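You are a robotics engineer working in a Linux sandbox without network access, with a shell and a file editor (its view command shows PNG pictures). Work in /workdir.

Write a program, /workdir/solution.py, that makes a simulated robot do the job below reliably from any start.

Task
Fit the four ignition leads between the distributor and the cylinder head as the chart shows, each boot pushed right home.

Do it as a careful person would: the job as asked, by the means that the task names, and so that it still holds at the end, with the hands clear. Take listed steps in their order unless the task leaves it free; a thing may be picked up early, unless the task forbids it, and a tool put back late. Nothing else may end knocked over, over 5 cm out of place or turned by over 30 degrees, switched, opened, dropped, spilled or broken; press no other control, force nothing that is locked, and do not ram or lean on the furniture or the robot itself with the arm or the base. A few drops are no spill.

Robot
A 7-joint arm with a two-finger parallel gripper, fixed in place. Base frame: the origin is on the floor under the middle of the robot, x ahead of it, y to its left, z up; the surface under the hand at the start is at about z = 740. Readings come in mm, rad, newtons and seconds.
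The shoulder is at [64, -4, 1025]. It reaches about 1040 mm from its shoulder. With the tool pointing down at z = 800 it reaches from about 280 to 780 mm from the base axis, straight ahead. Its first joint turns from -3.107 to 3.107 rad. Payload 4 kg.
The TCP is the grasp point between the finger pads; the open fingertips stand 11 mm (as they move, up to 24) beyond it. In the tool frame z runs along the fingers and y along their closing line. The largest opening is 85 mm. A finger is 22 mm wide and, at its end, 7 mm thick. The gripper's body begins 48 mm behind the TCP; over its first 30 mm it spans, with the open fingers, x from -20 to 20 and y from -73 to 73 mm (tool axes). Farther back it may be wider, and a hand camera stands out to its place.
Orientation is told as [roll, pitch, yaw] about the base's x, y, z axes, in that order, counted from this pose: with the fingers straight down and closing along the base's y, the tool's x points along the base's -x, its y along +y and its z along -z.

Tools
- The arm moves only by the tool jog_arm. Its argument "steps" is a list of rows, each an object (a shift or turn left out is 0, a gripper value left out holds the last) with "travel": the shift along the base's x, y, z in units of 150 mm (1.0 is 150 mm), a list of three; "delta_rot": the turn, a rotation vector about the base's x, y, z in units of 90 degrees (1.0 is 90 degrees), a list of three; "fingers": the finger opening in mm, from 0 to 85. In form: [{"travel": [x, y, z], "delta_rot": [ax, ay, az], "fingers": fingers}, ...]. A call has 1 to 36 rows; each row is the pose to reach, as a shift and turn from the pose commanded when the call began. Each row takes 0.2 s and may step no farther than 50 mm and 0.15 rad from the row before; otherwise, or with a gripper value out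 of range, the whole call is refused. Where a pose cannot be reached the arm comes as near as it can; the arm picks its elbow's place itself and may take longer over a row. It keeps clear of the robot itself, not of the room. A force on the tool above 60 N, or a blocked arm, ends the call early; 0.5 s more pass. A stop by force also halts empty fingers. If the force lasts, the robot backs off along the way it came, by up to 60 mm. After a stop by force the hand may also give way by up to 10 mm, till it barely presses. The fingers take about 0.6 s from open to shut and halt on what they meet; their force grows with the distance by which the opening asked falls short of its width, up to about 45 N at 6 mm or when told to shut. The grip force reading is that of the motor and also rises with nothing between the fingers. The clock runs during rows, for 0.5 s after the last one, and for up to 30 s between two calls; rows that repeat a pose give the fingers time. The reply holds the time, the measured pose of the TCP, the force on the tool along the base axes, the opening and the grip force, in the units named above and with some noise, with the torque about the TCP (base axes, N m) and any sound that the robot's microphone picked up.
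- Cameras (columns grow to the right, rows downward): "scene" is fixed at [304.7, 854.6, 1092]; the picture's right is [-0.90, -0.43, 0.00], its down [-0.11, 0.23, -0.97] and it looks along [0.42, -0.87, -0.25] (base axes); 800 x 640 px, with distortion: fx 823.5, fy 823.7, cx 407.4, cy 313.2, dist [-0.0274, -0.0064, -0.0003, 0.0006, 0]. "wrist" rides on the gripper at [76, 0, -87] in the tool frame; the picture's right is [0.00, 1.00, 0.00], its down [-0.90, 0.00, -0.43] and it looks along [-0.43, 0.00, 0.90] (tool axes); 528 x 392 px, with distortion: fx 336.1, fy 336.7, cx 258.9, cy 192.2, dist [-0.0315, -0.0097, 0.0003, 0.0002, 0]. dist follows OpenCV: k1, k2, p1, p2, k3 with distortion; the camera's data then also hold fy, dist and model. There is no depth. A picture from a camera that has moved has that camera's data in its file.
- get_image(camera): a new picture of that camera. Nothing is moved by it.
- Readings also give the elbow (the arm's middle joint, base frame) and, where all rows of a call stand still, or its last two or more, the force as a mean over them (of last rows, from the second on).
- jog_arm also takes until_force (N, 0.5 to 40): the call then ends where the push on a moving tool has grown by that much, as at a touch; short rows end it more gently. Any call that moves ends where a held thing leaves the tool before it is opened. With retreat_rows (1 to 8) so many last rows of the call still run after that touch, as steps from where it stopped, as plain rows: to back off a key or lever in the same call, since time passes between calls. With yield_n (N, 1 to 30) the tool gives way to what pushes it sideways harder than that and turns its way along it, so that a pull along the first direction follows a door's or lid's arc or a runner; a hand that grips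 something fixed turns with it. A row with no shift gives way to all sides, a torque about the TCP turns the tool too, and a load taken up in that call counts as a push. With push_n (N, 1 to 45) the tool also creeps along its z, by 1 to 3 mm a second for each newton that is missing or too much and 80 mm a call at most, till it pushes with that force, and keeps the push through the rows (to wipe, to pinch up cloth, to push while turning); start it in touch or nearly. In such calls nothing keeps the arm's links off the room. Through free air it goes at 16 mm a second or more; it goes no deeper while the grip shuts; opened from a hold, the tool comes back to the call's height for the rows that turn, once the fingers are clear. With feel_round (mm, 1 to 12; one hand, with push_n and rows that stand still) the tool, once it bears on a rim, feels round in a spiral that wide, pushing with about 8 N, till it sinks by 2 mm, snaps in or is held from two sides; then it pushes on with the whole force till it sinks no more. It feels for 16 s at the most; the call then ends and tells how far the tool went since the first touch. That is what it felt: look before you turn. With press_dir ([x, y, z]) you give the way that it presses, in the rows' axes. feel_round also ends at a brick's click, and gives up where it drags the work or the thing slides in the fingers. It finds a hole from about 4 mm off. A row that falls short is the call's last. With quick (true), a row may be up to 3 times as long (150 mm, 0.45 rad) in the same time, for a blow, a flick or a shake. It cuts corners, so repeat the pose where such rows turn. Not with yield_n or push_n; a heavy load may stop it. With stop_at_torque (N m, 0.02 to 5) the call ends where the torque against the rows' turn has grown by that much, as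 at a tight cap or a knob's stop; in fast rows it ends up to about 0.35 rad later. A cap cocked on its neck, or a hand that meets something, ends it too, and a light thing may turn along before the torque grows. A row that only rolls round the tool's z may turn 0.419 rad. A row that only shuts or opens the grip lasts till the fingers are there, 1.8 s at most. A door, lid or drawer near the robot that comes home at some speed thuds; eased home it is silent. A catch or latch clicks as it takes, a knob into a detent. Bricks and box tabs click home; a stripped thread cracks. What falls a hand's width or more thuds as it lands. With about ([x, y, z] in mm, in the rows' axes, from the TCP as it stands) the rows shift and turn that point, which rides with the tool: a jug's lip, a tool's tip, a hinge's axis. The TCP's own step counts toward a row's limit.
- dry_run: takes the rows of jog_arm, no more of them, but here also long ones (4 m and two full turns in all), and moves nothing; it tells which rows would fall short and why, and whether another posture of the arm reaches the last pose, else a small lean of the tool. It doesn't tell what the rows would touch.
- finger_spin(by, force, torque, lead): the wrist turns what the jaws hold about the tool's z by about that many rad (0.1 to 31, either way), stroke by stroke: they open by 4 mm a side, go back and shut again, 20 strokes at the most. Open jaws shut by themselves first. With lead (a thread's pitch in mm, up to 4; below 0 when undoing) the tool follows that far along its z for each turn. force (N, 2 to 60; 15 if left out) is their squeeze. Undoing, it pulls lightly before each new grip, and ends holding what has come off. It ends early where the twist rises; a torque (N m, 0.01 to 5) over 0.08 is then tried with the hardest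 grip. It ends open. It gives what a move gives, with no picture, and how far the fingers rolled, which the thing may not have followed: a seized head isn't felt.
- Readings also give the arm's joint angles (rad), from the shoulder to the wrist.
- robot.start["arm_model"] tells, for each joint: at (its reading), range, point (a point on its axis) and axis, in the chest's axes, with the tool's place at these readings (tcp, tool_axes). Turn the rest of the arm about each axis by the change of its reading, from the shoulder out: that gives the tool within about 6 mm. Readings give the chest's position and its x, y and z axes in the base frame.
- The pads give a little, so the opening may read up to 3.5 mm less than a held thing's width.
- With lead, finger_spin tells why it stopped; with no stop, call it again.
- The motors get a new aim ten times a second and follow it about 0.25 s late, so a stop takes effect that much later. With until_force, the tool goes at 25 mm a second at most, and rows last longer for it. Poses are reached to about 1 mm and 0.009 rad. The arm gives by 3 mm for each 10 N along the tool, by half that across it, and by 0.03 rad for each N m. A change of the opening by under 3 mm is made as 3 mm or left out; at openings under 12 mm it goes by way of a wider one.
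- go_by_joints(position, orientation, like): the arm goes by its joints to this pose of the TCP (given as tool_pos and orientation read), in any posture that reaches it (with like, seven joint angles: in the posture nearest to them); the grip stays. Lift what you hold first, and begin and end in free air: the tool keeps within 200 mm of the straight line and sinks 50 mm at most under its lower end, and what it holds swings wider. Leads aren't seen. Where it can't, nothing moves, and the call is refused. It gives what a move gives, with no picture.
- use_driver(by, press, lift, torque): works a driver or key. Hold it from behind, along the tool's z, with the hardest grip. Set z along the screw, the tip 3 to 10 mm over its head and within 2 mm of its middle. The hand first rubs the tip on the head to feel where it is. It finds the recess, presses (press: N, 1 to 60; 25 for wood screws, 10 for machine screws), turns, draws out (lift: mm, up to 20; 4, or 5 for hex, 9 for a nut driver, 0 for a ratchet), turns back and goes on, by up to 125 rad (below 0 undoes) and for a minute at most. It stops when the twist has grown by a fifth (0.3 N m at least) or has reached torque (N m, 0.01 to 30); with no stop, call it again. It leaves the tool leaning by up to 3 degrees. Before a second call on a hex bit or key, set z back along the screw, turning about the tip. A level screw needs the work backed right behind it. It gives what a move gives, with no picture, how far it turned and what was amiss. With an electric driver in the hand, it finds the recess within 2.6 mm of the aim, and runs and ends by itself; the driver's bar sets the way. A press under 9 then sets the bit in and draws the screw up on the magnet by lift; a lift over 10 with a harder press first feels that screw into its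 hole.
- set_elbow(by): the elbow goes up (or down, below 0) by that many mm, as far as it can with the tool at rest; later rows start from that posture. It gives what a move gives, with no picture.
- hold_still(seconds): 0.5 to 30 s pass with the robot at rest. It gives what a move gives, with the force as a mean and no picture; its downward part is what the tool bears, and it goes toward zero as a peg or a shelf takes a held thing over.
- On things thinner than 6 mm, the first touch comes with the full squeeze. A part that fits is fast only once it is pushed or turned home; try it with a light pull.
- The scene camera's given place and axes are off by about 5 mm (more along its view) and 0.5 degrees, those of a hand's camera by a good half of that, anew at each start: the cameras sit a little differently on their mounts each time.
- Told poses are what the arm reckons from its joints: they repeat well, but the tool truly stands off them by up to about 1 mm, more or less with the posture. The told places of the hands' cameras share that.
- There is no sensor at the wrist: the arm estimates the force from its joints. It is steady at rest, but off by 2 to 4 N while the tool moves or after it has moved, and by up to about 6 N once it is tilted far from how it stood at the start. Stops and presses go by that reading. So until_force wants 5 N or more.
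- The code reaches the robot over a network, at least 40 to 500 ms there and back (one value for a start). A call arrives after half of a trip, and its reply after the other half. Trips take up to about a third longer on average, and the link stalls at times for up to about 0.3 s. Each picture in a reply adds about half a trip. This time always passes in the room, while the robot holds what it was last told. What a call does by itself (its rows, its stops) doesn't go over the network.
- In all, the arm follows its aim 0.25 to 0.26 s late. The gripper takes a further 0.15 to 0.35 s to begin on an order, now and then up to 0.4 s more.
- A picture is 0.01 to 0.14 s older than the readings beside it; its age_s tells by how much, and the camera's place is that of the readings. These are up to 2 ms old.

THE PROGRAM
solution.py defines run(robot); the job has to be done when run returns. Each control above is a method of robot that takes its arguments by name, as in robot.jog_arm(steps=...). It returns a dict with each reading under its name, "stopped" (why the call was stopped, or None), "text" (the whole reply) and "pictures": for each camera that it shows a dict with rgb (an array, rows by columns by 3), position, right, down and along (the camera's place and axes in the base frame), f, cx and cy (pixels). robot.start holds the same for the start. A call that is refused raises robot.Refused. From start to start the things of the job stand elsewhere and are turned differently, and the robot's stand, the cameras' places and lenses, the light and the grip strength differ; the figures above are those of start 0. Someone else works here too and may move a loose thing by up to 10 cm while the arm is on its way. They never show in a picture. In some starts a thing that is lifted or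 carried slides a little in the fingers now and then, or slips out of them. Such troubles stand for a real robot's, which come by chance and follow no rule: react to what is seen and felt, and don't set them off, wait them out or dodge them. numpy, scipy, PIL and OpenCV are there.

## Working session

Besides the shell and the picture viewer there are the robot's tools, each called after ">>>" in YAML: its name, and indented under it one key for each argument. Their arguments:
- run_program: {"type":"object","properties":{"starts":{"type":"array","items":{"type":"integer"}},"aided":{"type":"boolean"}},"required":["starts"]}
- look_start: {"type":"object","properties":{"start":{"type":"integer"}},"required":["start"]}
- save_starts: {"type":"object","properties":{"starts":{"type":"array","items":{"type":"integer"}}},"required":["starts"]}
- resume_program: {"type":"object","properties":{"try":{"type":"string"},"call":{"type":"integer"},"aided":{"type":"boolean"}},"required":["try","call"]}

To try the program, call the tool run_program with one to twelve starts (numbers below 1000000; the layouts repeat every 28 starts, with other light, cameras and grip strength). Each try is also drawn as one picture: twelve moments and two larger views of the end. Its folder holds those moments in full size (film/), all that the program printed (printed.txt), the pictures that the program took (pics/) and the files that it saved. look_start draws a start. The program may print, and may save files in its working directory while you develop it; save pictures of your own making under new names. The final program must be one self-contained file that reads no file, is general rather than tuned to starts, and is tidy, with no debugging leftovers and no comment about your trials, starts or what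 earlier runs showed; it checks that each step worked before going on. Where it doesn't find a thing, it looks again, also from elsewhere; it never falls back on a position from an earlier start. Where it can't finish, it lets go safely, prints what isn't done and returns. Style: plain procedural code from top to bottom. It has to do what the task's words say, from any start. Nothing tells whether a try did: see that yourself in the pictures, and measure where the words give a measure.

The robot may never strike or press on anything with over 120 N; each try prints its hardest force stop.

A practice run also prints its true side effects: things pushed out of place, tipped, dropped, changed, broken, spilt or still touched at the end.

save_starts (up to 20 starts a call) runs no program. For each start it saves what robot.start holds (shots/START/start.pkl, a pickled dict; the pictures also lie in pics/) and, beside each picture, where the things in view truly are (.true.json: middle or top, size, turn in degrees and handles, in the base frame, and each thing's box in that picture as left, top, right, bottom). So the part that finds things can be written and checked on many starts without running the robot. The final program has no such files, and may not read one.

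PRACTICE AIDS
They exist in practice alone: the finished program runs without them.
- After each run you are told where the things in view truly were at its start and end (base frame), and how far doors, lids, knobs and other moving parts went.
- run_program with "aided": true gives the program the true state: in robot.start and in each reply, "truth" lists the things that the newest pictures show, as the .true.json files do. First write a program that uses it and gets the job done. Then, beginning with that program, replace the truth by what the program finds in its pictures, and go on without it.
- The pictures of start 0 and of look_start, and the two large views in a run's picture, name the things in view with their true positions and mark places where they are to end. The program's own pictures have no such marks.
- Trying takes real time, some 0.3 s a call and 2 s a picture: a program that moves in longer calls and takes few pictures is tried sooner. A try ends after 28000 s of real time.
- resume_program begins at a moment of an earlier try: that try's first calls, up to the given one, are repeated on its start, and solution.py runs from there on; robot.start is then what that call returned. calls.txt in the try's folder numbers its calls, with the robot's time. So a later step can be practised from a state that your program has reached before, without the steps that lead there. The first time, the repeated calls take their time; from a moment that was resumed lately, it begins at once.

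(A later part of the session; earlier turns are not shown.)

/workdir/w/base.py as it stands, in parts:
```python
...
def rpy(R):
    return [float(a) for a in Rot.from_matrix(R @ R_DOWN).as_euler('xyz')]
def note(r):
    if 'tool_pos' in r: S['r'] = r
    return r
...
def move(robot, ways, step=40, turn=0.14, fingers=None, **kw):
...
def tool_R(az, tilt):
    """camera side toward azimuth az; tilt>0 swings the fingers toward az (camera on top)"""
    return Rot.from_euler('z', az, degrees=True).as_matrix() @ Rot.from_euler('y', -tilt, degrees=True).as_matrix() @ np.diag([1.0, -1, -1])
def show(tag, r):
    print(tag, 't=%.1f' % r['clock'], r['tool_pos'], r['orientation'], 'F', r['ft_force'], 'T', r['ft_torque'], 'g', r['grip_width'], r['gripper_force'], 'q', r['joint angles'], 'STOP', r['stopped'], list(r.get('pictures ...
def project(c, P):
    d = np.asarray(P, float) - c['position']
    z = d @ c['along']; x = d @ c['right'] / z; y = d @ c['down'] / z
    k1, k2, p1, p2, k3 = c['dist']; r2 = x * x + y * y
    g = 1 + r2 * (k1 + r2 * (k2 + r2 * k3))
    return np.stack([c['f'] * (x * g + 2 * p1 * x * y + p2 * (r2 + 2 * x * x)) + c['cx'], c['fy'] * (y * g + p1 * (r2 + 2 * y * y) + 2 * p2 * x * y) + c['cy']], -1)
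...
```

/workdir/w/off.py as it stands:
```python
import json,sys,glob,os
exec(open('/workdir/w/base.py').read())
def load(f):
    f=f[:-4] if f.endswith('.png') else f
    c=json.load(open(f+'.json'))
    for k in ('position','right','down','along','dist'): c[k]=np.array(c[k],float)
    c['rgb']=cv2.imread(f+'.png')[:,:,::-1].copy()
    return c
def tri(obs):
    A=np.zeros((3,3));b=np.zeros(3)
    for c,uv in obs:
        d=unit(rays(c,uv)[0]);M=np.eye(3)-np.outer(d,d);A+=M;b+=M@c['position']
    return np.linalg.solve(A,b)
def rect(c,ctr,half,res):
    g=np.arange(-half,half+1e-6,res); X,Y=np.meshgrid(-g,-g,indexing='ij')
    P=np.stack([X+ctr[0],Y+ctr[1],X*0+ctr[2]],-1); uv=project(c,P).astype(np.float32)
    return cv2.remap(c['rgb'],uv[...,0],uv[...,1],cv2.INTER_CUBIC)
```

```bash
cd /workdir; ls runs; cut -c1-200 runs/005*/printed.txt
```

```text
003_start0
004_start0
005_start0
 [ 0.  0. -3.] sh [623.63  87.53 812.76] F [2.5, 0.5, 0.0] [2.53, 0.44, -0.02] [0.15, 0.15, -0.2] [0.0, -0.782, -0.518] 14.7 None {}
 [ 0.  0. -4.] sh [623.73  87.43 811.66] F [2.1, 0.9, 0.0] [2.11, 0.91, -0.01] [0.13, 0.17, -0.24] [0.0, -0.782, -0.518] 14.7 None {}
 [ 0.  0. -5.] sh [623.71  87.3  810.66] F [2.0, 0.9, -0.1] [2.02, 0.85, -0.09] [0.2, 0.38, -0.12] [0.0, -0.782, -0.52] 14.7 None {}
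 [ 0.  0. -6.] sh [623.91  87.3  809.66] F [1.7, 1.0, -0.5] [1.72, 1.04, -0.54] [-0.08, 0.16, -0.19] [0.0, -0.782, -0.52] 14.7 None {}
 [ 0.  0. -7.] sh [623.81  87.6  808.56] F [1.9, 1.2, -0.5] [1.88, 1.23, -0.5] [-0.01, 0.11, -0.37] [0.0, -0.782, -0.52] 14.7 None {}
 [ 0.  0. -8.] sh [623.71  87.6  807.66] F [1.2, 1.0, 0.2] [1.35, 1.02, -0.01] [0.06, 0.11, -0.26] [0.0, -0.782, -0.52] 14.7 None {}
 [ 0.  0. -9.] sh [623.43  87.42 807.3 ] F [1.0, 0.8, 1.9] [0.95, 0.84, 1.69] [0.02, 0.1, -0.25] [-0.002, -0.784, -0.52] 14.7 None {}
[([623.0, 88.0, 821.0], 1, [794.0, 848.0])]
 [  0.   0. -10.] sh [623.38  87.61 806.7 ] F [0.8, 1.4, 2.9] [1.07, 0.9, 2.39] [0.13, 0.05, -0.28] [0.0, -0.784, -0.518] 14.7 None {}
 [  0.   0. -11.] sh [623.41  87.65 806.24] F [1.0, 1.0, 4.2] [1.08, 1.0, 4.17] [0.06, 0.1, -0.21] [0.0, -0.786, -0.52] 14.7 None {}
 [  0.   0. -12.] sh [623.46  87.58 806.  ] F [0.1, 1.8, 5.1] [-0.02, 1.83, 5.16] [0.09, 0.12, -0.19] [0.0, -0.784, -0.52] 14.7 None {}
 [  0.   0. -13.] sh [623.43  87.63 805.66] F [0.3, 1.6, 6.3] [0.3, 1.6, 6.17] [-0.05, -0.02, -0.28] [0.0, -0.787, -0.52] 14.7 None {}
 [  0.26  -0.15 -14.  ] sh [623.27  87.59 805.36] F [-1.1, 2.8, 8.3] [-1.12, 2.83, 8.32] [-0.01, 0.04, -0.21] [0.002, -0.787, -0.52] 14.7 None {}
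 [  0.52  -0.3  -15.  ] sh [623.29  87.56 805.12] F [-2.6, 2.4, 9.5] [-2.64, 2.42, 9.7] [-0.04, 0.07, -0.23] [0.0, -0.785, -0.52] 14.7 None {}
[([623.0, 87.0, 819.0], 1, [792.0, 846.0])]
 [  0.78  -0.45 -16.  ] sh [623.33  87.53 804.96] F [-3.3, 2.7, 11.3] [-3.33, 2.68, 11.31] [-0.05, 0.07, -0.25] [0.0, -0.787, -0.52] 14.7 None {}
 [  1.04  -0.6  -17.  ] sh [623.34  87.93 802.1 ] F [-2.5, 2.1, 8.1] [-2.37, 2.14, 8.15] [0.06, 0.23, -0.19] [-0.002, -0.784, -0.519] 14.7 None {}
 [  1.3   -0.75 -18.  ] sh [623.36  87.88 802.  ] F [-3.7, 2.9, 9.7] [-3.75, 2.85, 9.76] [0.07, 0.25, -0.2] [0.0, -0.784, -0.52] 14.7 None {}
 [  1.56  -0.9  -19.  ] sh [623.35  87.55 801.4 ] F [-5.3, 2.8, 11.3] [-5.31, 2.85, 11.36] [0.09, 0.31, -0.19] [-0.002, -0.784, -0.518] 14.7 None {}
 [  1.82  -1.05 -20.  ] sh [623.39  87.56 801.32] F [-6.3, 2.9, 13.9] [-6.31, 2.87, 13.64] [0.09, 0.3, -0.17] [0.0, -0.785, -0.52] 14.7 None {}
 [  2.08  -1.2  -21.  ] sh [623.39  87.56 801.32] F [-6.2, 2.9, 13.8] [-6.22, 2.93, 13.82] [0.09, 0.29, -0.19] [0.0, -0.785, -0.52] 14.7 None {}
[([623.0, 87.0, 815.0], 1, [788.0, 842.0])]
 [  2.34  -1.35 -22.  ] sh [623.5   87.59 801.12] F [-6.9, 2.9, 15.8] [-6.96, 2.84, 15.7] [0.1, 0.28, -0.09] [0.002, -0.785, -0.522] 14.7 None {}
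 [  2.6  -1.5 -23. ] sh [623.52  87.62 801.02] F [-8.2, 3.6, 18.2] [-8.29, 3.61, 18.21] [0.1, 0.28, -0.08] [0.003, -0.785, -0.522] 14.7 None {}
 [  2.86  -1.65 -24.  ] sh [623.73  87.53 800.86] F [-10.0, 3.6, 20.2] [-10.09, 3.66, 20.43] [0.06, 0.29, -0.12] [0.002, -0.787, -0.524] 14.7 None {}
 [  3.12  -1.8  -25.  ] sh [624.08  87.4  800.69] F [-10.4, 3.5, 22.1] [-10.56, 3.47, 22.2] [0.04, 0.26, -0.13] [0.002, -0.789, -0.524] 14.7 None {}
 [  3.38  -1.95 -26.  ] sh [624.18  87.4  800.39] F [-10.7, 3.5, 22.4] [-10.61, 3.48, 22.27] [0.02, 0.27, -0.13] [0.002, -0.789, -0.524] 14.7 None {}
 [  3.64  -2.1  -27.  ] sh [624.43  87.27 800.13] F [-10.8, 3.5, 24.1] [-10.94, 3.47, 24.17] [-0.01, 0.24, -0.12] [0.002, -0.791, -0.524] 14.7 None {}
[([624.0, 87.0, 814.0], 3, [786.0, 841.0])]
 [  3.9   -2.25 -28.  ] sh [624.94  87.04 799.55] F [-11.2, 3.6, 25.8] [-11.45, 3.65, 25.9] [-0.01, 0.22, -0.13] [0.002, -0.792, -0.525] 14.7 None {}
 [  4.16  -2.4  -29.  ] sh [624.98  87.   799.48] F [-12.5, 4.0, 27.7] [-12.6, 4.02, 27.81] [-0.05, 0.17, -0.11] [0.001, -0.794, -0.524] 14.7 None {}
 [  4.42  -2.55 -30.  ] sh [625.07  86.99 799.34] F [-13.2, 4.2, 29.3] [-13.19, 4.23, 29.39] [-0.09, 0.14, -0.11] [0.002, -0.797, -0.524] 14.7 None {}
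 [  4.68  -2.7  -31.  ] sh [625.07  86.99 799.24] F [-13.1, 4.2, 29.3] [-13.15, 4.21, 29.24] [-0.11, 0.14, -0.11] [0.002, -0.797, -0.524] 14.7 None {}
 [  4.94  -2.85 -32.  ] sh [625.09  86.92 799.18] F [-13.8, 4.3, 31.2] [-13.75, 4.29, 31.31] [-0.15, 0.08, -0.1] [0.001, -0.799, -0.525] 14.7 None {}
 [  5.2  -3.  -33. ] sh [625.02  87.06 798.91] F [-17.1, 5.1, 33.7] [-17.07, 5.05, 33.81] [-0.21, 0.06, -0.16] [0.0, -0.801, -0.525] 14.7 None {}
[([624.0, 87.0, 813.0], 4, [785.0, 840.0])]
 [  5.46  -3.15 -34.  ] sh [625.25  86.86 798.79] F [-17.9, 5.2, 35.3] [-17.94, 5.21, 35.57] [-0.27, -0.04, -0.15] [0.002, -0.805, -0.525] 14.7 None {}
 [  5.72  -3.3  -35.  ] sh [625.14  86.89 798.31] F [-18.1, 5.3, 35.1] [-18.05, 5.23, 35.36] [-0.29, -0.08, -0.15] [0.0, -0.806, -0.525] 14.7 None {}
[([624.0, 87.0, 812.0], 4, [784.0, 839.0])]
clock: 74.8
tool_pos: [608.9, 96.3, 825.8]
orientation: [0.0, -0.806, -0.525]
ft_force: [-18.1, 5.3, 35.1]
mean force: [-18.05, 5.23, 35.36]
ft_torque: [-0.29, -0.08, -0.15]
grip_width: 14.7
gripper_force: 44.6
joint angles: [1.096, 0.939, 0.871, 2.0, 1.127, 0.058, 0.876]
elbow: [223.0, 301.1, 1269.0]
joints allow a turn about the tool's z of: [6.283, -2.443]
chest position: [-1.2, -0.1, 1024.8]
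chest axes: [[1.0, 0.0, 0.0012], [0.0, 1.0, 0.0], [-0.0012, 0.0, 1.0]]
up [  5.33  -3.07 -33.5 ] sh [625.05  86.91 797.81] F [-17.4, 5.0, 31.5] [-17.37, 5.0, 32.08] [-0.32, -0.14, -0.15] [0.0, -0.806, -0.524] 14.7 None {}
up [  4.94  -2.85 -32.  ] sh [625.02  86.85 797.81] F [-17.0, 4.9, 29.7] [-16.99, 4.89, 29.72] [-0.29, -0.16, -0.15] [-0.002, -0.806, -0.524] 14.7 None {}
up [  4.55  -2.62 -30.5 ] sh [625.02  86.85 797.71] F [-13.4, 3.9, 25.1] [-13.44, 3.98, 24.95] [-0.27, -0.19, -0.12] [-0.002, -0.806, -0.524] 14.7 None {}
up [  4.16  -2.4  -29.  ] sh [625.02  86.9  797.69] F [-12.9, 3.9, 23.2] [-12.87, 3.87, 23.22] [-0.25, -0.18, -0.13] [-0.002, -0.805, -0.522] 14.7 None {}
up [  3.77  -2.17 -27.5 ] sh [624.93  86.87 797.65] F [-11.8, 3.6, 19.4] [-11.83, 3.61, 19.36] [-0.22, -0.16, -0.12] [-0.004, -0.803, -0.522] 14.7 None {}
up [  3.38  -1.95 -26.  ] sh [624.92  87.06 797.61] F [-10.3, 2.7, 17.0] [-10.39, 2.68, 16.94] [-0.21, -0.15, -0.13] [-0.003, -0.801, -0.52] 14.7 None {}
[([624.0, 87.0, 811.0], 3, [784.0, 839.0])]
up [  2.99  -1.72 -24.5 ] sh [624.87  86.98 797.68] F [-7.6, 2.7, 12.5] [-7.63, 2.67, 12.55] [-0.17, -0.13, -0.12] [-0.003, -0.799, -0.52] 14.7 None {}
up [  2.6  -1.5 -23. ] sh [624.82  87.   797.64] F [-7.1, 2.6, 10.5] [-7.16, 2.61, 10.56] [-0.13, -0.12, -0.12] [-0.004, -0.797, -0.519] 14.7 None {}
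up [  2.21  -1.27 -21.5 ] sh [624.88  86.98 797.62] F [-5.2, 1.4, 6.6] [-5.15, 1.44, 6.41] [-0.12, -0.1, -0.11] [-0.005, -0.796, -0.519] 14.7 None {}
up [  1.82  -1.05 -20.  ] sh [624.82  86.99 797.58] F [-4.6, 1.2, 5.0] [-4.65, 1.17, 4.99] [-0.1, -0.07, -0.12] [-0.007, -0.794, -0.517] 14.7 None {}
up [  1.82  -1.05 -18.5 ] sh [624.79  87.1  797.63] F [-1.8, 1.4, 0.9] [-1.81, 1.32, 0.93] [-0.04, -0.05, -0.11] [-0.005, -0.791, -0.516] 14.7 None {}
up [  1.82  -1.05 -17.  ] sh [624.71  87.09 797.59] F [-3.2, 1.0, -0.3] [-3.12, 0.95, -0.37] [-0.03, -0.02, -0.09] [-0.007, -0.789, -0.515] 14.7 None {}
[([624.0, 87.0, 811.0], 3, [784.0, 839.0])]
up [  1.82  -1.05 -15.5 ] sh [624.62  87.04 797.62] F [-1.4, 1.4, -6.1] [-1.24, 1.37, -6.03] [0.03, 0.05, -0.09] [-0.007, -0.785, -0.515] 14.7 None {}
up [  1.43  -0.82 -14.  ] sh [624.54  87.08 797.66] F [-1.5, 1.5, -9.3] [-1.39, 1.45, -9.3] [0.07, 0.1, -0.08] [-0.007, -0.782, -0.515] 14.7 None {}
up [  1.04  -0.6  -12.5 ] sh [624.53  87.11 797.69] F [-1.3, 0.2, -16.1] [-1.08, 0.15, -15.65] [0.11, 0.22, -0.1] [-0.009, -0.778, -0.513] 14.7 None {}
up [  0.65  -0.37 -11.  ] sh [624.51  87.13 797.77] F [-1.5, 0.5, -18.8] [-1.38, 0.35, -18.95] [0.15, 0.29, -0.08] [-0.009, -0.777, -0.513] 14.7 None {}
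up [ 0.26 -0.15 -9.5 ] sh [624.43  87.21 797.7 ] F [-1.5, 0.6, -21.5] [-1.53, 0.57, -21.63] [0.16, 0.34, -0.09] [-0.008, -0.773, -0.513] 14.7 None {}
up [-0.13  0.08 -8.  ] sh [624.48  87.34 797.97] F [1.0, 0.3, -27.9] [1.03, 0.37, -27.87] [0.27, 0.41, -0.08] [-0.008, -0.771, -0.513] 14.7 None {}
[([624.0, 87.0, 812.0], 3, [784.0, 839.0])]
up [-0.52  0.3  -6.5 ] sh [624.51  87.34 798.63] F [1.6, -0.1, -29.5] [1.65, -0.01, -29.85] [0.29, 0.44, -0.08] [-0.01, -0.769, -0.511] 14.7 None {}
up [-0.91  0.53 -5.  ] sh [622.5   88.38 809.76] F [1.7, 1.0, -1.2] [1.6, 0.77, -3.71] [0.06, 0.02, -0.35] [-0.002, -0.782, -0.518] 14.7 None {}
up [-0.91  0.53 -3.5 ] sh [624.11  88.6  812.76] F [0.9, -0.1, -2.9] [1.17, 0.03, -1.68] [-0.08, -0.27, -0.06] [0.0, -0.782, -0.52] 14.7 None {}
up [-0.91  0.53 -2.  ] sh [624.11  89.   813.66] F [1.0, 0.3, -2.9] [1.03, 0.23, -2.91] [-0.11, -0.07, -0.05] [0.0, -0.782, -0.52] 14.7 None {}
```

```bash
cd /workdir; cat > w/fix.py <<'E'
TABLE_Z = 740.0
SOCKETS = {'A': (28, 28, 58), 'B': (28, -28, 58), 'C': (-28, -28, 58), 'D': (-28, 28, 58),
           '1': (130, 102, 63), '2': (130, 34, 63), '3': (130, -34, 63), '4': (130, -102, 63)}
def spin(deg):
    return Rot.from_euler('z', deg, degrees=True).as_matrix()
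def sample(img, uv):
    shape = uv.shape[:-1]
    uv = np.asarray(uv, np.float32).reshape(-1, 2)
    n = len(uv); pad = np.zeros((-n % 1024, 2), np.float32)
    grid = np.concatenate([uv, pad]).reshape(-1, 1024, 2)
    out = cv2.remap(img, grid, None, cv2.INTER_LINEAR, borderMode=cv2.BORDER_CONSTANT)
    return out.reshape((-1,) + img.shape[2:])[:n].reshape(shape + img.shape[2:])
def redness(rgb):
    f = rgb.astype(np.float32)
    return (f[..., 0] - f[..., 1]) / (f[..., 0] + f[..., 1] + 40)
def find_fixture(pic):
    xs, ys = np.arange(250., 1000), np.arange(-500., 500)
    X, Y = np.meshgrid(xs, ys, indexing='ij')
    r = np.hypot(*np.meshgrid(np.arange(-14, 15), np.arange(-14, 15)))
    pattern = cv2.GaussianBlur((((r > 5.4) & (r < 9.4)) | (r > 12)).astype(np.float32), (0, 0), 1.0)[2:-2, 2:-2]
    match = {}
    for h in {s[2] for s in SOCKETS.values()}:
        top = sample(redness(pic['rgb']), project(pic, np.stack([X, Y, X * 0 + TABLE_Z + h], -1)))
        m = cv2.matchTemplate(top, pattern, cv2.TM_CCOEFF_NORMED)
        match[h] = cv2.dilate(np.pad(np.clip(m, 0, 1), 12), np.ones((3, 3)))
    best = (0, None, None)
    for yaw in np.arange(-45, 45.1, 1.0):
        total = 0
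        for s in SOCKETS.values():
            d = np.rint(spin(yaw) @ s).astype(int)
            total = total + np.roll(match[s[2]], (-d[0], -d[1]), (0, 1))
        i, j = np.unravel_index(np.argmax(total), total.shape)
        if total[i, j] / 8 > best[0]:
            best = (total[i, j] / 8, np.array([xs[i], ys[j], TABLE_Z]), yaw)
    return best
def eye_pose(target, dist, az, tilt):
    R = tool_R(az, tilt)
    return np.asarray(target, float) - R @ (np.array([76, 0, -87.]) + dist * np.array([-0.43, 0, 0.903])), R
E
cat > w/t.py <<'E'
exec(open('w/off.py').read());exec(open('w/fix.py').read())
for i in range(28):
    t=time.time();print(i,find_fixture(load(f'shots/{i}/pics/000_wrist')),find_fixture(load(f'shots/{i}/pics/000_scene')),round(time.time()-t,1))
print(find_fixture(load('runs/003_start0/pics/003_wrist')))
E
python3 w/t.py | sed 's/np.float..//g;s/array//g'
```

```text
0 ((0.5801949), ([592.,  60., 740.]), (0.0)) ((0.3429307), ([593.,  55., 740.]), (0.0)) 1.3
1 ((0.55282176), ([545., -43., 740.]), (0.0)) ((0.47564316), ([537., -43., 740.]), (0.0)) 1.2
2 ((0.65077794), ([541., -44., 740.]), (0.0)) ((0.42568597), ([548., -38., 740.]), (0.0)) 1.2
3 ((0.362889), ([633.,  57., 740.]), (5.0)) ((0.37724453), ([553.,  45., 740.]), (0.0)) 1.2
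4 ((0.70090085), ([592., -41., 740.]), (0.0)) ((0.36154777), ([598., -50., 740.]), (0.0)) 1.2
5 ((0.7295969), ([599., -41., 740.]), (0.0)) ((0.3489997), ([592., -31., 740.]), (0.0)) 1.2
6 ((0.56390446), ([591., 104., 740.]), (0.0)) ((0.3190508), ([615.,  90., 740.]), (-1.0)) 1.2
7 ((0.80432713), ([595., 110., 740.]), (0.0)) ((0.49729407), ([591., 104., 740.]), (0.0)) 1.2
8 ((0.44633222), ([590.,   9., 740.]), (0.0)) ((0.46815073), ([587.,  17., 740.]), (0.0)) 1.3
9 ((0.35109323), ([ 981., -441.,  740.]), (2.0)) ((0.37377667), ([590.,  29., 740.]), (0.0)) 1.2
10 ((0.5809315), ([546., -45., 740.]), (1.0)) ((0.31343916), ([563., -84., 740.]), (0.0)) 1.2
11 ((0.6734823), ([601.,   3., 740.]), (0.0)) ((0.3884551), ([597.,   0., 740.]), (-1.0)) 1.2
12 ((0.6851694), ([597., -40., 740.]), (0.0)) ((0.3793325), ([603., -28., 740.]), (0.0)) 1.1
13 ((0.635795), ([545., -42., 740.]), (0.0)) ((0.4392314), ([554., -26., 740.]), (0.0)) 1.1
14 ((0.8046851), ([494., -40., 740.]), (0.0)) ((0.47916713), ([496., -32., 740.]), (0.0)) 1.0
15 ((0.6918349), ([595., 106., 740.]), (0.0)) ((0.47192374), ([586., 111., 740.]), (0.0)) 1.1
16 ((0.5916022), ([593., 111., 740.]), (0.0)) ((0.4333521), ([597., 103., 740.]), (0.0)) 1.1
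17 ((0.43497998), ([546.,   5., 740.]), (0.0)) ((0.43027833), ([545.,  14., 740.]), (0.0)) 1.1
18 ((0.77024734), ([491., -90., 740.]), (0.0)) ((0.52994955), ([506., -96., 740.]), (0.0)) 1.1
19 ((0.34996337), ([321., 302., 740.]), (10.0)) ((0.5590376), ([546., 107., 740.]), (0.0)) 1.3
20 ((0.31703642), ([ 955., -427.,  740.]), (0.0)) ((0.2715023), ([660., 334., 740.]), (-23.0)) 1.3
21 ((0.38206553), ([605.,  94., 740.]), (16.0)) ((0.43308175), ([591.,  67., 740.]), (0.0)) 1.1
22 ((0.3031435), ([ 721., -307.,  740.]), (0.0)) ((0.41641507), ([594.,  50., 740.]), (-1.0)) 1.3
23 ((0.6717071), ([542., -41., 740.]), (0.0)) ((0.44810352), ([547., -49., 740.]), (0.0)) 1.1
24 ((0.7144909), ([491.,  11., 740.]), (0.0)) ((0.3955465), ([509.,  27., 740.]), (0.0)) 1.1
25 ((0.41302854), ([496.,  13., 740.]), (0.0)) ((0.3832972), ([494.,   6., 740.]), (0.0)) 1.1
26 ((0.3418697), ([978., 498., 740.]), (-28.0)) ((0.5835282), ([543., -43., 740.]), (-1.0)) 1.0
27 ((0.45785478), ([600., -90., 740.]), (0.0)) ((0.39096552), ([597., -82., 740.]), (1.0)) 1.1
((0.84936327), ([595.,  57., 740.]), (0.0))
```

```bash
cd /workdir; cat >> w/fix.py <<'E'
def socket_pixel(pic, centre, reach=4.0):
    """Where the socket near `centre` truly shows in the picture, and how round it looks there."""
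    img = np.sqrt(pic['rgb'].astype(np.float32))
    img = np.dstack([img.mean(2), 12 * redness(pic['rgb'])])
    ang = np.linspace(0, 2 * np.pi, 32, endpoint=False)
    def roundness(shifts, radii):
        ring = np.stack([np.outer(radii, np.cos(ang)), np.outer(radii, np.sin(ang)), np.outer(radii > 8, ang * 0 + 0.7)], -1)
        v = np.diff(sample(img, project(pic, centre + shifts[:, None, None] + ring)), axis=1)
        even = (v.mean(2) ** 2).sum((1, 2))
        return even, even / ((v ** 2).mean(2).sum((1, 2)) + 1e-6)
    shift = np.zeros(3)
    for span, pitch, radii in ((reach, 0.5, np.arange(3, 14.1, 1.0)), (0.6, 0.1, np.arange(3, 7.6, 0.5))):
        g = np.arange(-span, span + 1e-6, pitch)
        shifts = shift + np.array([(a, b, 0) for a in g for b in g])
        even, share = roundness(shifts, radii)
        k = np.argmax(even)
        shift = shifts[k]
    return centre + shift, share[k]
def remount(pic, fix):
    """The picture with its camera shifted and turned on its mount by `fix` (camera axes; mm, mrad)."""
    A = np.stack([pic['right'], pic['down'], pic['along']], 1)
    B = A @ Rot.from_rotvec(fix[3:] / 1000).as_matrix()
    return dict(pic, position=pic['position'] + A @ fix[:3], right=B[:, 0], down=B[:, 1], along=B[:, 2])
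def calibrate(pics, origin, yaw, verbose=False):
    local = np.array(list(SOCKETS.values()), float)
    def places(x):
        return origin + x[6:9] + (local + np.outer(local[:,0]>100, x[10:13])) @ spin(yaw + x[9]).T
    x = np.zeros(13)
    for reach in (8.0, 2.5):
        seen = []
        for i, pic in enumerate(pics):
            view = remount(pic, x[:6])
            for j, P in enumerate(places(x)):
                Q, share = socket_pixel(view, P, reach)
                if share > 0.6:
                    seen.append((i, j, project(view, Q), np.linalg.norm(Q - view['position']) / pic['f']))
        def misfit(x):
            views = [remount(pic, x[:6]) for pic in pics]; P = places(x)
            e = [(project(views[i], P[j]) - uv) * mm / 0.4 for i, j, uv, mm in seen]
            return np.concatenate(e + [x[:3] / 3, x[3:6] / 5, [x[8] / 5], x[10:]/3])
        x = least_squares(misfit, x, loss='soft_l1').x
    if verbose:
        e = misfit(x)[:2*len(seen)].reshape(-1, 2) * .4; I = np.array([s[0] for s in seen])
        for i in range(len(pics)): print(i, (I == i).sum(), e[I == i].mean(0), e[I == i].std(0))
    return x
E
cat > w/t.py <<'E'
exec(open('w/off.py').read());exec(open('w/fix.py').read())
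L=[load('runs/003_start0/pics/%03d_wrist'%k) for k in (0,3,5,7,10,12,15)]+[load('runs/004_start0/pics/%03d_wrist'%k) for k in (17,21)]
t=time.time();print(calibrate(L,np.array([595,57,740.]),0,True),time.time()-t)
E
python3 w/t.py
cat > w/e4.py <<'E'
def run(robot):
    note(robot.start)
    r = note(robot.go_by_joints(position=[540, 0, 1060], orientation=rpy(tool_R(0, 25)), like=[0, 0.3, 0, 1.6, 0, 0.8, 0]))
    show('gbj', r)
    pic = robot.get_image(camera='wrist')['pictures']['wrist']
    sc, o, yaw = find_fixture(pic); print(sc, o, yaw)
    for t, d, az, tilt in [((60, 0, 60), 230, 0, 25), ((60, 0, 60), 220, 0, 50), ((60, 0, 60), 200, 70, 55), ((60, 0, 60), 200, 110, -10), ((60, 0, 60), 200, 140, -25), ((100, 260, 0), 330, 90, 25), ((100, 260, 0), 330, 60, 45), ((100, 260, 0), 380, 0, 25),
                           ((60, 0, 60), 200, 0, -5), ((100, -260, 0), 380, 0, 25), ((100, -260, 0), 330, -60, 45), ((100, -260, 0), 330, -90, 25), ((60, 0, 60), 200, -140, -25), ((60, 0, 60), 200, -110, -10), ((60, 0, 60), 200, -70, 55)]:
        p, R = eye_pose(o + t, d, az, tilt)
        r = move(robot, [(p, R)]); show(str(p), r)
        r = robot.get_image(camera='wrist')
    pickle.dump(r['truth'], open('truth.pkl', 'wb'))
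E
cat w/base.py w/fix.py w/e4.py > solution.py
```

```text
0 6 [0.41 0.24] [0.09 0.09]
1 8 [-0.15 -0.2 ] [0.1  0.07]
2 4 [0.05 0.23] [0.13 0.15]
3 4 [-0.36  0.02] [0.42 0.11]
4 3 [0.03 0.29] [0.36 0.04]
5 6 [ 0.2  -0.16] [0.23 0.12]
6 8 [0.13 0.03] [0.14 0.13]
7 7 [-0.24 -0.09] [0.05 0.16]
8 5 [-0.16  0.01] [0.18 0.1 ]
[-2.37  0.4  -1.49 -0.92  1.72 -0.23 -0.34  2.8  -1.5   0.09 -0.79 -0.17  0.86] 5.017684459686279
```

>>> run_program:
  starts: [2,15,18]
  aided: true

```text
start 2: the program ran to its end; ended at 50 s after 32 calls; force stops 0; side effects: none; picture: runs/006_start2/film.png
truly, at the start (base frame, mm): ignition lead middle [647.0, 172.0, 747.0]; ignition lead boot middle [513.0, 170.0, 748.0], turned 72.0 degrees; ignition lead boot middle [775.0, 127.0, 747.0], turned 80.0 degrees; ignition lead middle [637.0, 185.0, 744.0]; ignition lead boot middle [523.0, 116.0, 747.0], turned 111.0 degrees; ignition lead boot middle [770.0, 210.0, 747.0], turned 111.0 degrees; ignition lead middle [650.0, -214.0, 744.0]; ignition lead boot middle [510.0, -217.0, 747.0], turned 102.0 degrees; ignition lead boot middle [768.0, -160.0, 747.0], turned 103.0 degrees; ignition lead middle [647.0, -338.0, 744.0]; ignition lead boot middle [513.0, -357.0, 747.0], turned 108.0 degrees; ignition lead boot middle [764.0, -273.0, 747.0], turned 108.0 degrees
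truly, at the end (base frame, mm): ignition lead middle [647.0, 172.0, 747.0]; ignition lead boot middle [513.0, 170.0, 748.0], turned 72.0 degrees; ignition lead boot middle [775.0, 127.0, 747.0], turned 80.0 degrees; ignition lead middle [637.0, 185.0, 744.0]; ignition lead boot middle [523.0, 116.0, 747.0], turned 111.0 degrees; ignition lead boot middle [770.0, 210.0, 747.0], turned 111.0 degrees; ignition lead middle [650.0, -214.0, 744.0]; ignition lead boot middle [510.0, -217.0, 747.0], turned 102.0 degrees; ignition lead boot middle [768.0, -160.0, 747.0], turned 103.0 degrees; ignition lead middle [647.0, -338.0, 744.0]; ignition lead boot middle [513.0, -357.0, 747.0], turned 108.0 degrees; ignition lead boot middle [764.0, -273.0, 747.0], turned 108.0 degrees; leaflet middle [946.0, 230.0, 873.0], turned 90.0 degrees
16.8 [581.1, -106.5, 861.7] [-0.003, 0.963, -1.928] F [2.9, -1.3, 1.1] T [0.12, 0.49, 0.3] g 85.2 0.0 q [-1.236, 1.644, -1.682, 1.426, 0.801, 1.204, 1.159] STOP None []
[597.07 -14.47 890.44] t=20.0 [598.1, -14.6, 890.8] [-0.009, -0.18, -1.22] F [1.1, 0.4, -1.4] T [-0.07, 0.13, 0.0] g 85.2 0.1 q [-0.529, 1.079, -1.358, 1.443, 1.208, 1.536, 1.08] STOP None []
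[568.75  -7.75 880.6 ] t=22.2 [568.1, -7.4, 880.9] [0.005, -0.431, -0.7] F [1.2, 0.7, -0.1] T [-0.08, 0.19, -0.24] g 85.2 0.0 q [-0.579, 1.012, -1.386, 1.869, 1.487, 1.4, 1.183] STOP None []
[646.   191.56 959.07] t=25.2 [646.6, 192.2, 958.3] [-0.002, 0.436, -1.569] F [1.8, -1.5, -0.7] T [0.35, 0.11, 0.03] g 85.2 0.1 q [-0.363, 1.196, -1.545, 1.077, 0.902, 1.429, 0.834] STOP None []
[594.7  132.15 935.79] t=27.4 [594.2, 130.7, 935.6] [0.002, 0.785, -2.096] F [3.5, -1.6, 1.3] T [0.21, 0.56, 0.36] g 85.2 0.1 q [-0.887, 1.183, -1.534, 1.833, 1.052, 0.663, 0.213] STOP None []
[ 616.96  221.   1009.08] t=30.2 [617.5, 221.9, 1009.6] [-0.003, 0.434, 3.135] F [2.0, 0.9, 0.0] T [-0.05, 0.25, -0.12] g 85.2 0.0 q [0.0, 0.588, -0.803, 1.452, 0.808, 1.014, -1.004] STOP None []
[624.12 -39.   892.37] t=33.0 [623.2, -39.7, 891.6] [-0.005, -0.084, -3.131] F [1.4, 1.0, -1.5] T [-0.19, 0.24, 0.01] g 85.2 0.0 q [-0.428, 0.937, -0.824, 1.148, 0.627, 1.388, -0.319] STOP None []
[ 616.96 -299.   1009.08] t=35.8 [618.4, -297.9, 1010.4] [0.002, 0.433, 3.142] F [1.5, -1.2, 1.4] T [0.17, 0.36, -0.04] g 85.2 0.0 q [-1.124, 0.777, -1.058, 1.29, 0.607, 1.009, 0.138] STOP None []
[ 594.7  -210.15  935.79] t=39.0 [593.9, -210.8, 935.3] [0.0, 0.787, 2.089] F [1.7, 1.2, -0.8] T [-0.3, 0.11, -0.21] g 85.2 0.1 q [0.4, 0.599, 0.658, 1.887, 0.803, 0.384, -1.667] STOP None []
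[ 646.   -269.56  959.07] t=41.2 [646.6, -269.3, 959.0] [0.0, 0.435, 1.569] F [1.6, 0.1, -1.3] T [-0.23, 0.24, -0.19] g 85.2 0.0 q [-0.093, 0.799, 0.316, 1.047, 0.204, 1.196, -1.333] STOP None []
[568.75 -70.25 880.6 ] t=44.2 [568.1, -69.8, 881.7] [-0.002, -0.431, 0.696] F [0.8, -0.7, -0.5] T [0.21, 0.13, -0.04] g 85.2 0.0 q [-0.335, 0.536, 0.035, 1.827, -0.663, 0.665, -1.576] STOP None []
[597.07 -63.53 890.44] t=46.5 [597.0, -64.5, 889.7] [-0.002, -0.176, 1.224] F [1.2, -2.5, -0.2] T [0.31, 0.07, -0.08] g 85.2 0.1 q [-0.175, 0.667, 0.08, 1.442, -0.264, 1.03, -1.545] STOP None []
[581.74  27.66 861.88] t=49.7 [582.0, 28.0, 861.5] [0.005, 0.96, 1.925] F [0.7, 0.7, 0.1] T [-0.15, -0.05, -0.1] g 85.2 0.1 q [0.881, 0.941, 0.557, 1.641, 0.653, 0.923, -2.189] STOP None []

start 15: the program ran to its end; ended at 53 s after 32 calls; force stops 0; side effects: none; picture: runs/006_start15/film.png
truly, at the start (base frame, mm): ignition lead middle [714.0, 238.0, 753.0]; ignition lead boot middle [579.0, 273.0, 747.0], turned 65.0 degrees; ignition lead boot middle [819.0, 162.0, 747.0], turned 64.0 degrees; ignition lead middle [686.0, 282.0, 744.0]; ignition lead boot middle [570.0, 216.0, 747.0], turned 109.0 degrees; ignition lead boot middle [819.0, 303.0, 747.0], turned 109.0 degrees; ignition lead middle [695.0, -40.0, 749.0]; ignition lead boot middle [557.0, -41.0, 748.0], turned 101.0 degrees; ignition lead boot middle [816.0, 11.0, 748.0], turned 99.0 degrees; ignition lead middle [645.0, -216.0, 744.0]; ignition lead boot middle [524.0, -158.0, 747.0], turned 75.0 degrees; ignition lead boot middle [779.0, -227.0, 747.0], turned 75.0 degrees
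truly, at the end (base frame, mm): ignition lead middle [714.0, 238.0, 753.0]; ignition lead boot middle [579.0, 273.0, 747.0], turned 65.0 degrees; ignition lead boot middle [819.0, 162.0, 747.0], turned 64.0 degrees; ignition lead middle [686.0, 282.0, 744.0]; ignition lead boot middle [570.0, 216.0, 747.0], turned 109.0 degrees; ignition lead boot middle [819.0, 303.0, 747.0], turned 109.0 degrees; ignition lead middle [695.0, -40.0, 749.0]; ignition lead boot middle [557.0, -41.0, 748.0], turned 101.0 degrees; ignition lead boot middle [816.0, 11.0, 748.0], turned 99.0 degrees; ignition lead middle [645.0, -216.0, 744.0]; ignition lead boot middle [524.0, -158.0, 747.0], turned 75.0 degrees; ignition lead boot middle [779.0, -227.0, 747.0], turned 75.0 degrees; leaflet middle [996.0, -160.0, 873.0], turned 90.0 degrees
861.88] t=19.1 [627.9, 45.1, 862.1] [0.004, 0.955, -1.916] F [2.3, 0.8, 0.0] T [-0.06, 0.17, 0.07] g 85.3 0.1 q [-0.175, 0.906, 0.344, 1.607, 1.815, -1.318, -0.668] STOP None []
[644.07 137.53 890.44] t=22.6 [644.7, 137.8, 890.8] [0.0, -0.177, -1.227] F [1.0, -0.8, 0.5] T [0.06, 0.03, -0.03] g 85.3 0.0 q [0.672, 0.901, 0.775, 1.162, 2.71, -1.236, -1.222] STOP None []
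[615.75 144.25 880.6 ] t=25.2 [615.3, 144.5, 880.1] [0.002, -0.433, -0.693] F [1.8, -1.1, 1.5] T [0.22, 0.29, 0.0] g 85.3 0.1 q [1.009, 0.841, 0.969, 1.588, 2.707, -0.77, -0.735] STOP None []
[693.   343.56 959.07] t=28.5 [693.2, 343.8, 959.5] [-0.012, 0.434, -1.576] F [1.3, 0.5, -1.2] T [0.02, -0.01, 0.1] g 85.3 0.1 q [0.506, 1.051, 0.731, 0.604, 2.089, -1.569, -1.7] STOP None []
[641.7  284.15 935.79] t=31.1 [641.5, 284.3, 935.6] [0.012, 0.79, -2.085] F [1.4, 1.2, -0.3] T [-0.02, 0.19, 0.12] g 85.3 0.0 q [0.611, 0.695, 0.656, 1.7, 1.634, -0.948, -1.22] STOP None []
[ 663.96  373.   1009.08] t=35.6 [662.1, 365.7, 1003.3] [-0.013, 0.457, -3.077] F [1.2, -0.9, 1.0] T [0.13, 0.17, 0.12] g 85.3 0.1 q [1.134, 1.271, 1.957, 1.077, 1.62, -1.59, -3.061] STOP None []
[671.12 113.   892.37] t=38.6 [670.1, 113.8, 892.7] [-0.002, -0.088, 3.14] F [1.3, 0.3, 0.2] T [-0.09, 0.15, -0.05] g 85.3 0.0 q [0.581, 1.271, 1.593, 0.883, 1.819, -1.859, -2.81] STOP None []
[ 663.96 -147.   1009.08] t=41.8 [664.5, -148.2, 1009.5] [0.0, 0.436, -3.136] F [1.3, 0.4, 0.2] T [-0.03, 0.23, 0.03] g 85.3 0.1 q [0.401, 1.03, 1.717, 1.443, 1.703, -1.567, -2.04] STOP None []
[641.7  -58.15 935.79] t=44.9 [646.2, -74.9, 949.2] [0.038, 0.726, 2.314] F [-0.3, -0.8, 0.5] T [-0.01, -0.01, 0.29] g 85.3 0.3 q [0.824, 1.587, 2.159, 1.733, 1.628, -1.426, -3.058] STOP None []
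[ 693.   -117.56  959.07] t=46.7 [646.1, -74.8, 949.1] [0.038, 0.724, 2.316] F [-0.3, -0.8, 0.3] T [-0.02, -0.02, 0.29] g 85.3 0.1 q [0.822, 1.585, 2.157, 1.733, 1.628, -1.426, -3.056] STOP None []
[615.75  81.75 880.6 ] t=48.4 [646.1, -74.8, 949.0] [0.038, 0.724, 2.316] F [-0.4, -0.8, 0.3] T [-0.03, -0.03, 0.3] g 85.3 0.2 q [0.822, 1.585, 2.157, 1.733, 1.628, -1.426, -3.056] STOP None []
[644.07  88.47 890.44] t=50.1 [646.1, -74.8, 949.0] [0.038, 0.724, 2.316] F [-0.4, -0.8, 0.4] T [-0.01, -0.02, 0.29] g 85.3 0.0 q [0.822, 1.585, 2.157, 1.733, 1.628, -1.426, -3.056] STOP None []
[628.74 179.66 861.88] t=51.9 [645.7, -73.3, 948.1] [0.038, 0.726, 2.316] F [0.9, -1.2, 1.9] T [0.15, 0.25, 0.16] g 85.3 0.1 q [0.836, 1.574, 2.138, 1.737, 1.642, -1.405, -3.06] STOP None []

start 18: the program ran to its end; ended at 45 s after 32 calls; force stops 0; side effects: none; picture: runs/006_start18/film.png
truly, at the start (base frame, mm): ignition lead middle [609.0, 50.0, 753.0]; ignition lead boot middle [471.0, 74.0, 747.0], turned 72.0 degrees; ignition lead boot middle [713.0, -22.0, 747.0], turned 62.0 degrees; ignition lead middle [533.0, 220.0, 744.0]; ignition lead boot middle [410.0, 167.0, 747.0], turned 103.0 degrees; ignition lead boot middle [667.0, 227.0, 747.0], turned 103.0 degrees; ignition lead middle [585.0, -320.0, 744.0]; ignition lead boot middle [451.0, -311.0, 747.0], turned 97.0 degrees; ignition lead boot middle [713.0, -281.0, 747.0], turned 97.0 degrees; ignition lead middle [577.0, -398.0, 744.0]; ignition lead boot middle [444.0, -422.0, 747.0], turned 111.0 degrees; ignition lead boot middle [691.0, -329.0, 747.0], turned 111.0 degrees
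truly, at the end (base frame, mm): ignition lead middle [609.0, 50.0, 753.0]; ignition lead boot middle [471.0, 74.0, 747.0], turned 72.0 degrees; ignition lead boot middle [713.0, -22.0, 747.0], turned 62.0 degrees; ignition lead middle [533.0, 220.0, 744.0]; ignition lead boot middle [410.0, 167.0, 747.0], turned 103.0 degrees; ignition lead boot middle [667.0, 227.0, 747.0], turned 103.0 degrees; ignition lead middle [585.0, -320.0, 744.0]; ignition lead boot middle [451.0, -311.0, 747.0], turned 97.0 degrees; ignition lead boot middle [713.0, -281.0, 747.0], turned 97.0 degrees; ignition lead middle [577.0, -398.0, 744.0]; ignition lead boot middle [444.0, -422.0, 747.0], turned 111.0 degrees; ignition lead boot middle [691.0, -329.0, 747.0], turned 111.0 degrees; leaflet middle [896.0, 180.0, 873.0], turned 90.0 degrees
2] [0.002, 0.96, -1.915] F [0.2, 1.9, -0.5] T [-0.14, -0.03, 0.03] g 85.2 0.0 q [-1.346, 1.358, -1.25, 1.433, 0.286, 1.119, 1.607] STOP None []
[547.07 -65.47 890.44] t=18.4 [546.6, -65.2, 890.9] [0.002, -0.178, -1.22] F [0.4, 1.1, -0.8] T [-0.13, -0.09, 0.13] g 85.2 0.0 q [-0.6, 0.757, -0.962, 1.655, 0.876, 1.145, 1.281] STOP None []
[518.75 -58.75 880.6 ] t=20.1 [518.7, -59.1, 881.0] [-0.007, -0.435, -0.695] F [0.9, 2.2, 0.6] T [-0.31, 0.13, 0.0] g 85.2 0.0 q [-0.592, 0.618, -0.948, 2.047, 1.267, 0.874, 1.295] STOP None []
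[596.   140.56 959.07] t=22.6 [596.1, 141.2, 958.7] [-0.004, 0.435, -1.581] F [-0.7, 1.3, -0.5] T [-0.15, -0.28, 0.07] g 85.2 0.0 q [-0.508, 0.904, -1.134, 1.326, 0.421, 1.169, 1.077] STOP None []
[544.7   81.15 935.79] t=24.5 [544.3, 80.6, 935.8] [0.005, 0.787, -2.089] F [-1.2, 3.2, -1.4] T [-0.15, -0.26, -0.29] g 85.2 0.1 q [-1.042, 0.885, -1.25, 1.962, 0.272, 0.429, 0.949] STOP None []
[ 566.96  170.   1009.08] t=27.7 [567.4, 170.4, 1008.1] [0.002, 0.435, -3.138] F [0.8, 2.7, -0.3] T [-0.33, 0.05, -0.06] g 85.2 0.1 q [0.379, 0.318, -0.056, 1.702, 0.288, 0.745, -0.602] STOP None []
[574.12 -90.   892.37] t=30.0 [574.6, -90.3, 893.1] [-0.002, -0.086, 3.136] F [-0.8, 2.0, -0.2] T [-0.23, -0.1, 0.14] g 85.2 0.0 q [-0.208, 0.7, -0.07, 1.354, 0.061, 1.175, 0.122] STOP None []
[ 566.96 -350.   1009.08] t=33.0 [566.6, -349.4, 1008.6] [0.005, 0.435, -3.138] F [0.7, 1.8, -2.3] T [-0.18, -0.02, -0.13] g 85.2 0.1 q [-0.874, 0.546, -0.211, 1.349, -0.209, 0.93, 0.812] STOP None []
[ 544.7  -261.15  935.79] t=36.2 [544.5, -262.1, 936.3] [-0.007, 0.789, 2.091] F [0.1, 2.4, 0.3] T [-0.19, 0.1, -0.01] g 85.2 0.1 q [0.525, 0.658, 1.063, 2.042, -0.276, 0.122, -0.536] STOP None []
[ 596.   -320.56  959.07] t=37.9 [596.6, -320.2, 959.0] [0.007, 0.433, 1.571] F [0.2, 2.9, 0.3] T [-0.34, -0.01, 0.12] g 85.2 0.0 q [0.122, 0.864, 1.009, 1.22, -0.377, 1.117, -0.862] STOP None []
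[ 518.75 -121.25  880.6 ] t=40.4 [518.6, -121.6, 881.0] [-0.002, -0.429, 0.696] F [-0.2, 2.2, -1.8] T [-0.1, -0.13, -0.01] g 85.2 0.0 q [0.042, 0.602, 0.819, 1.925, -1.077, 1.016, -1.065] STOP None []
[ 547.07 -114.53  890.44] t=42.1 [547.0, -114.6, 889.6] [-0.002, -0.178, 1.227] F [0.5, 2.0, 0.3] T [-0.33, 0.0, 0.08] g 85.2 0.0 q [0.14, 0.702, 0.806, 1.593, -0.728, 1.173, -1.028] STOP None []
[531.74 -23.34 861.88] t=44.7 [531.1, -23.7, 862.3] [-0.005, 0.962, 1.913] F [1.2, 2.1, -0.5] T [-0.27, 0.03, 0.08] g 85.2 0.2 q [1.222, 1.196, 1.241, 1.911, -0.206, 0.597, -1.429] STOP None []
```

```bash
cd /workdir; ls runs; ls runs/006*
```

```text
003_start0
004_start0
005_start0
006_start15
006_start18
006_start2
runs/006_start15:
calls.txt
film
film.png
pics
printed.txt
solution.py
truth.pkl

runs/006_start18:
calls.txt
film
film.png
pics
printed.txt
solution.py
truth.pkl

runs/006_start2:
calls.txt
film
film.png
pics
printed.txt
solution.py
truth.pkl
```

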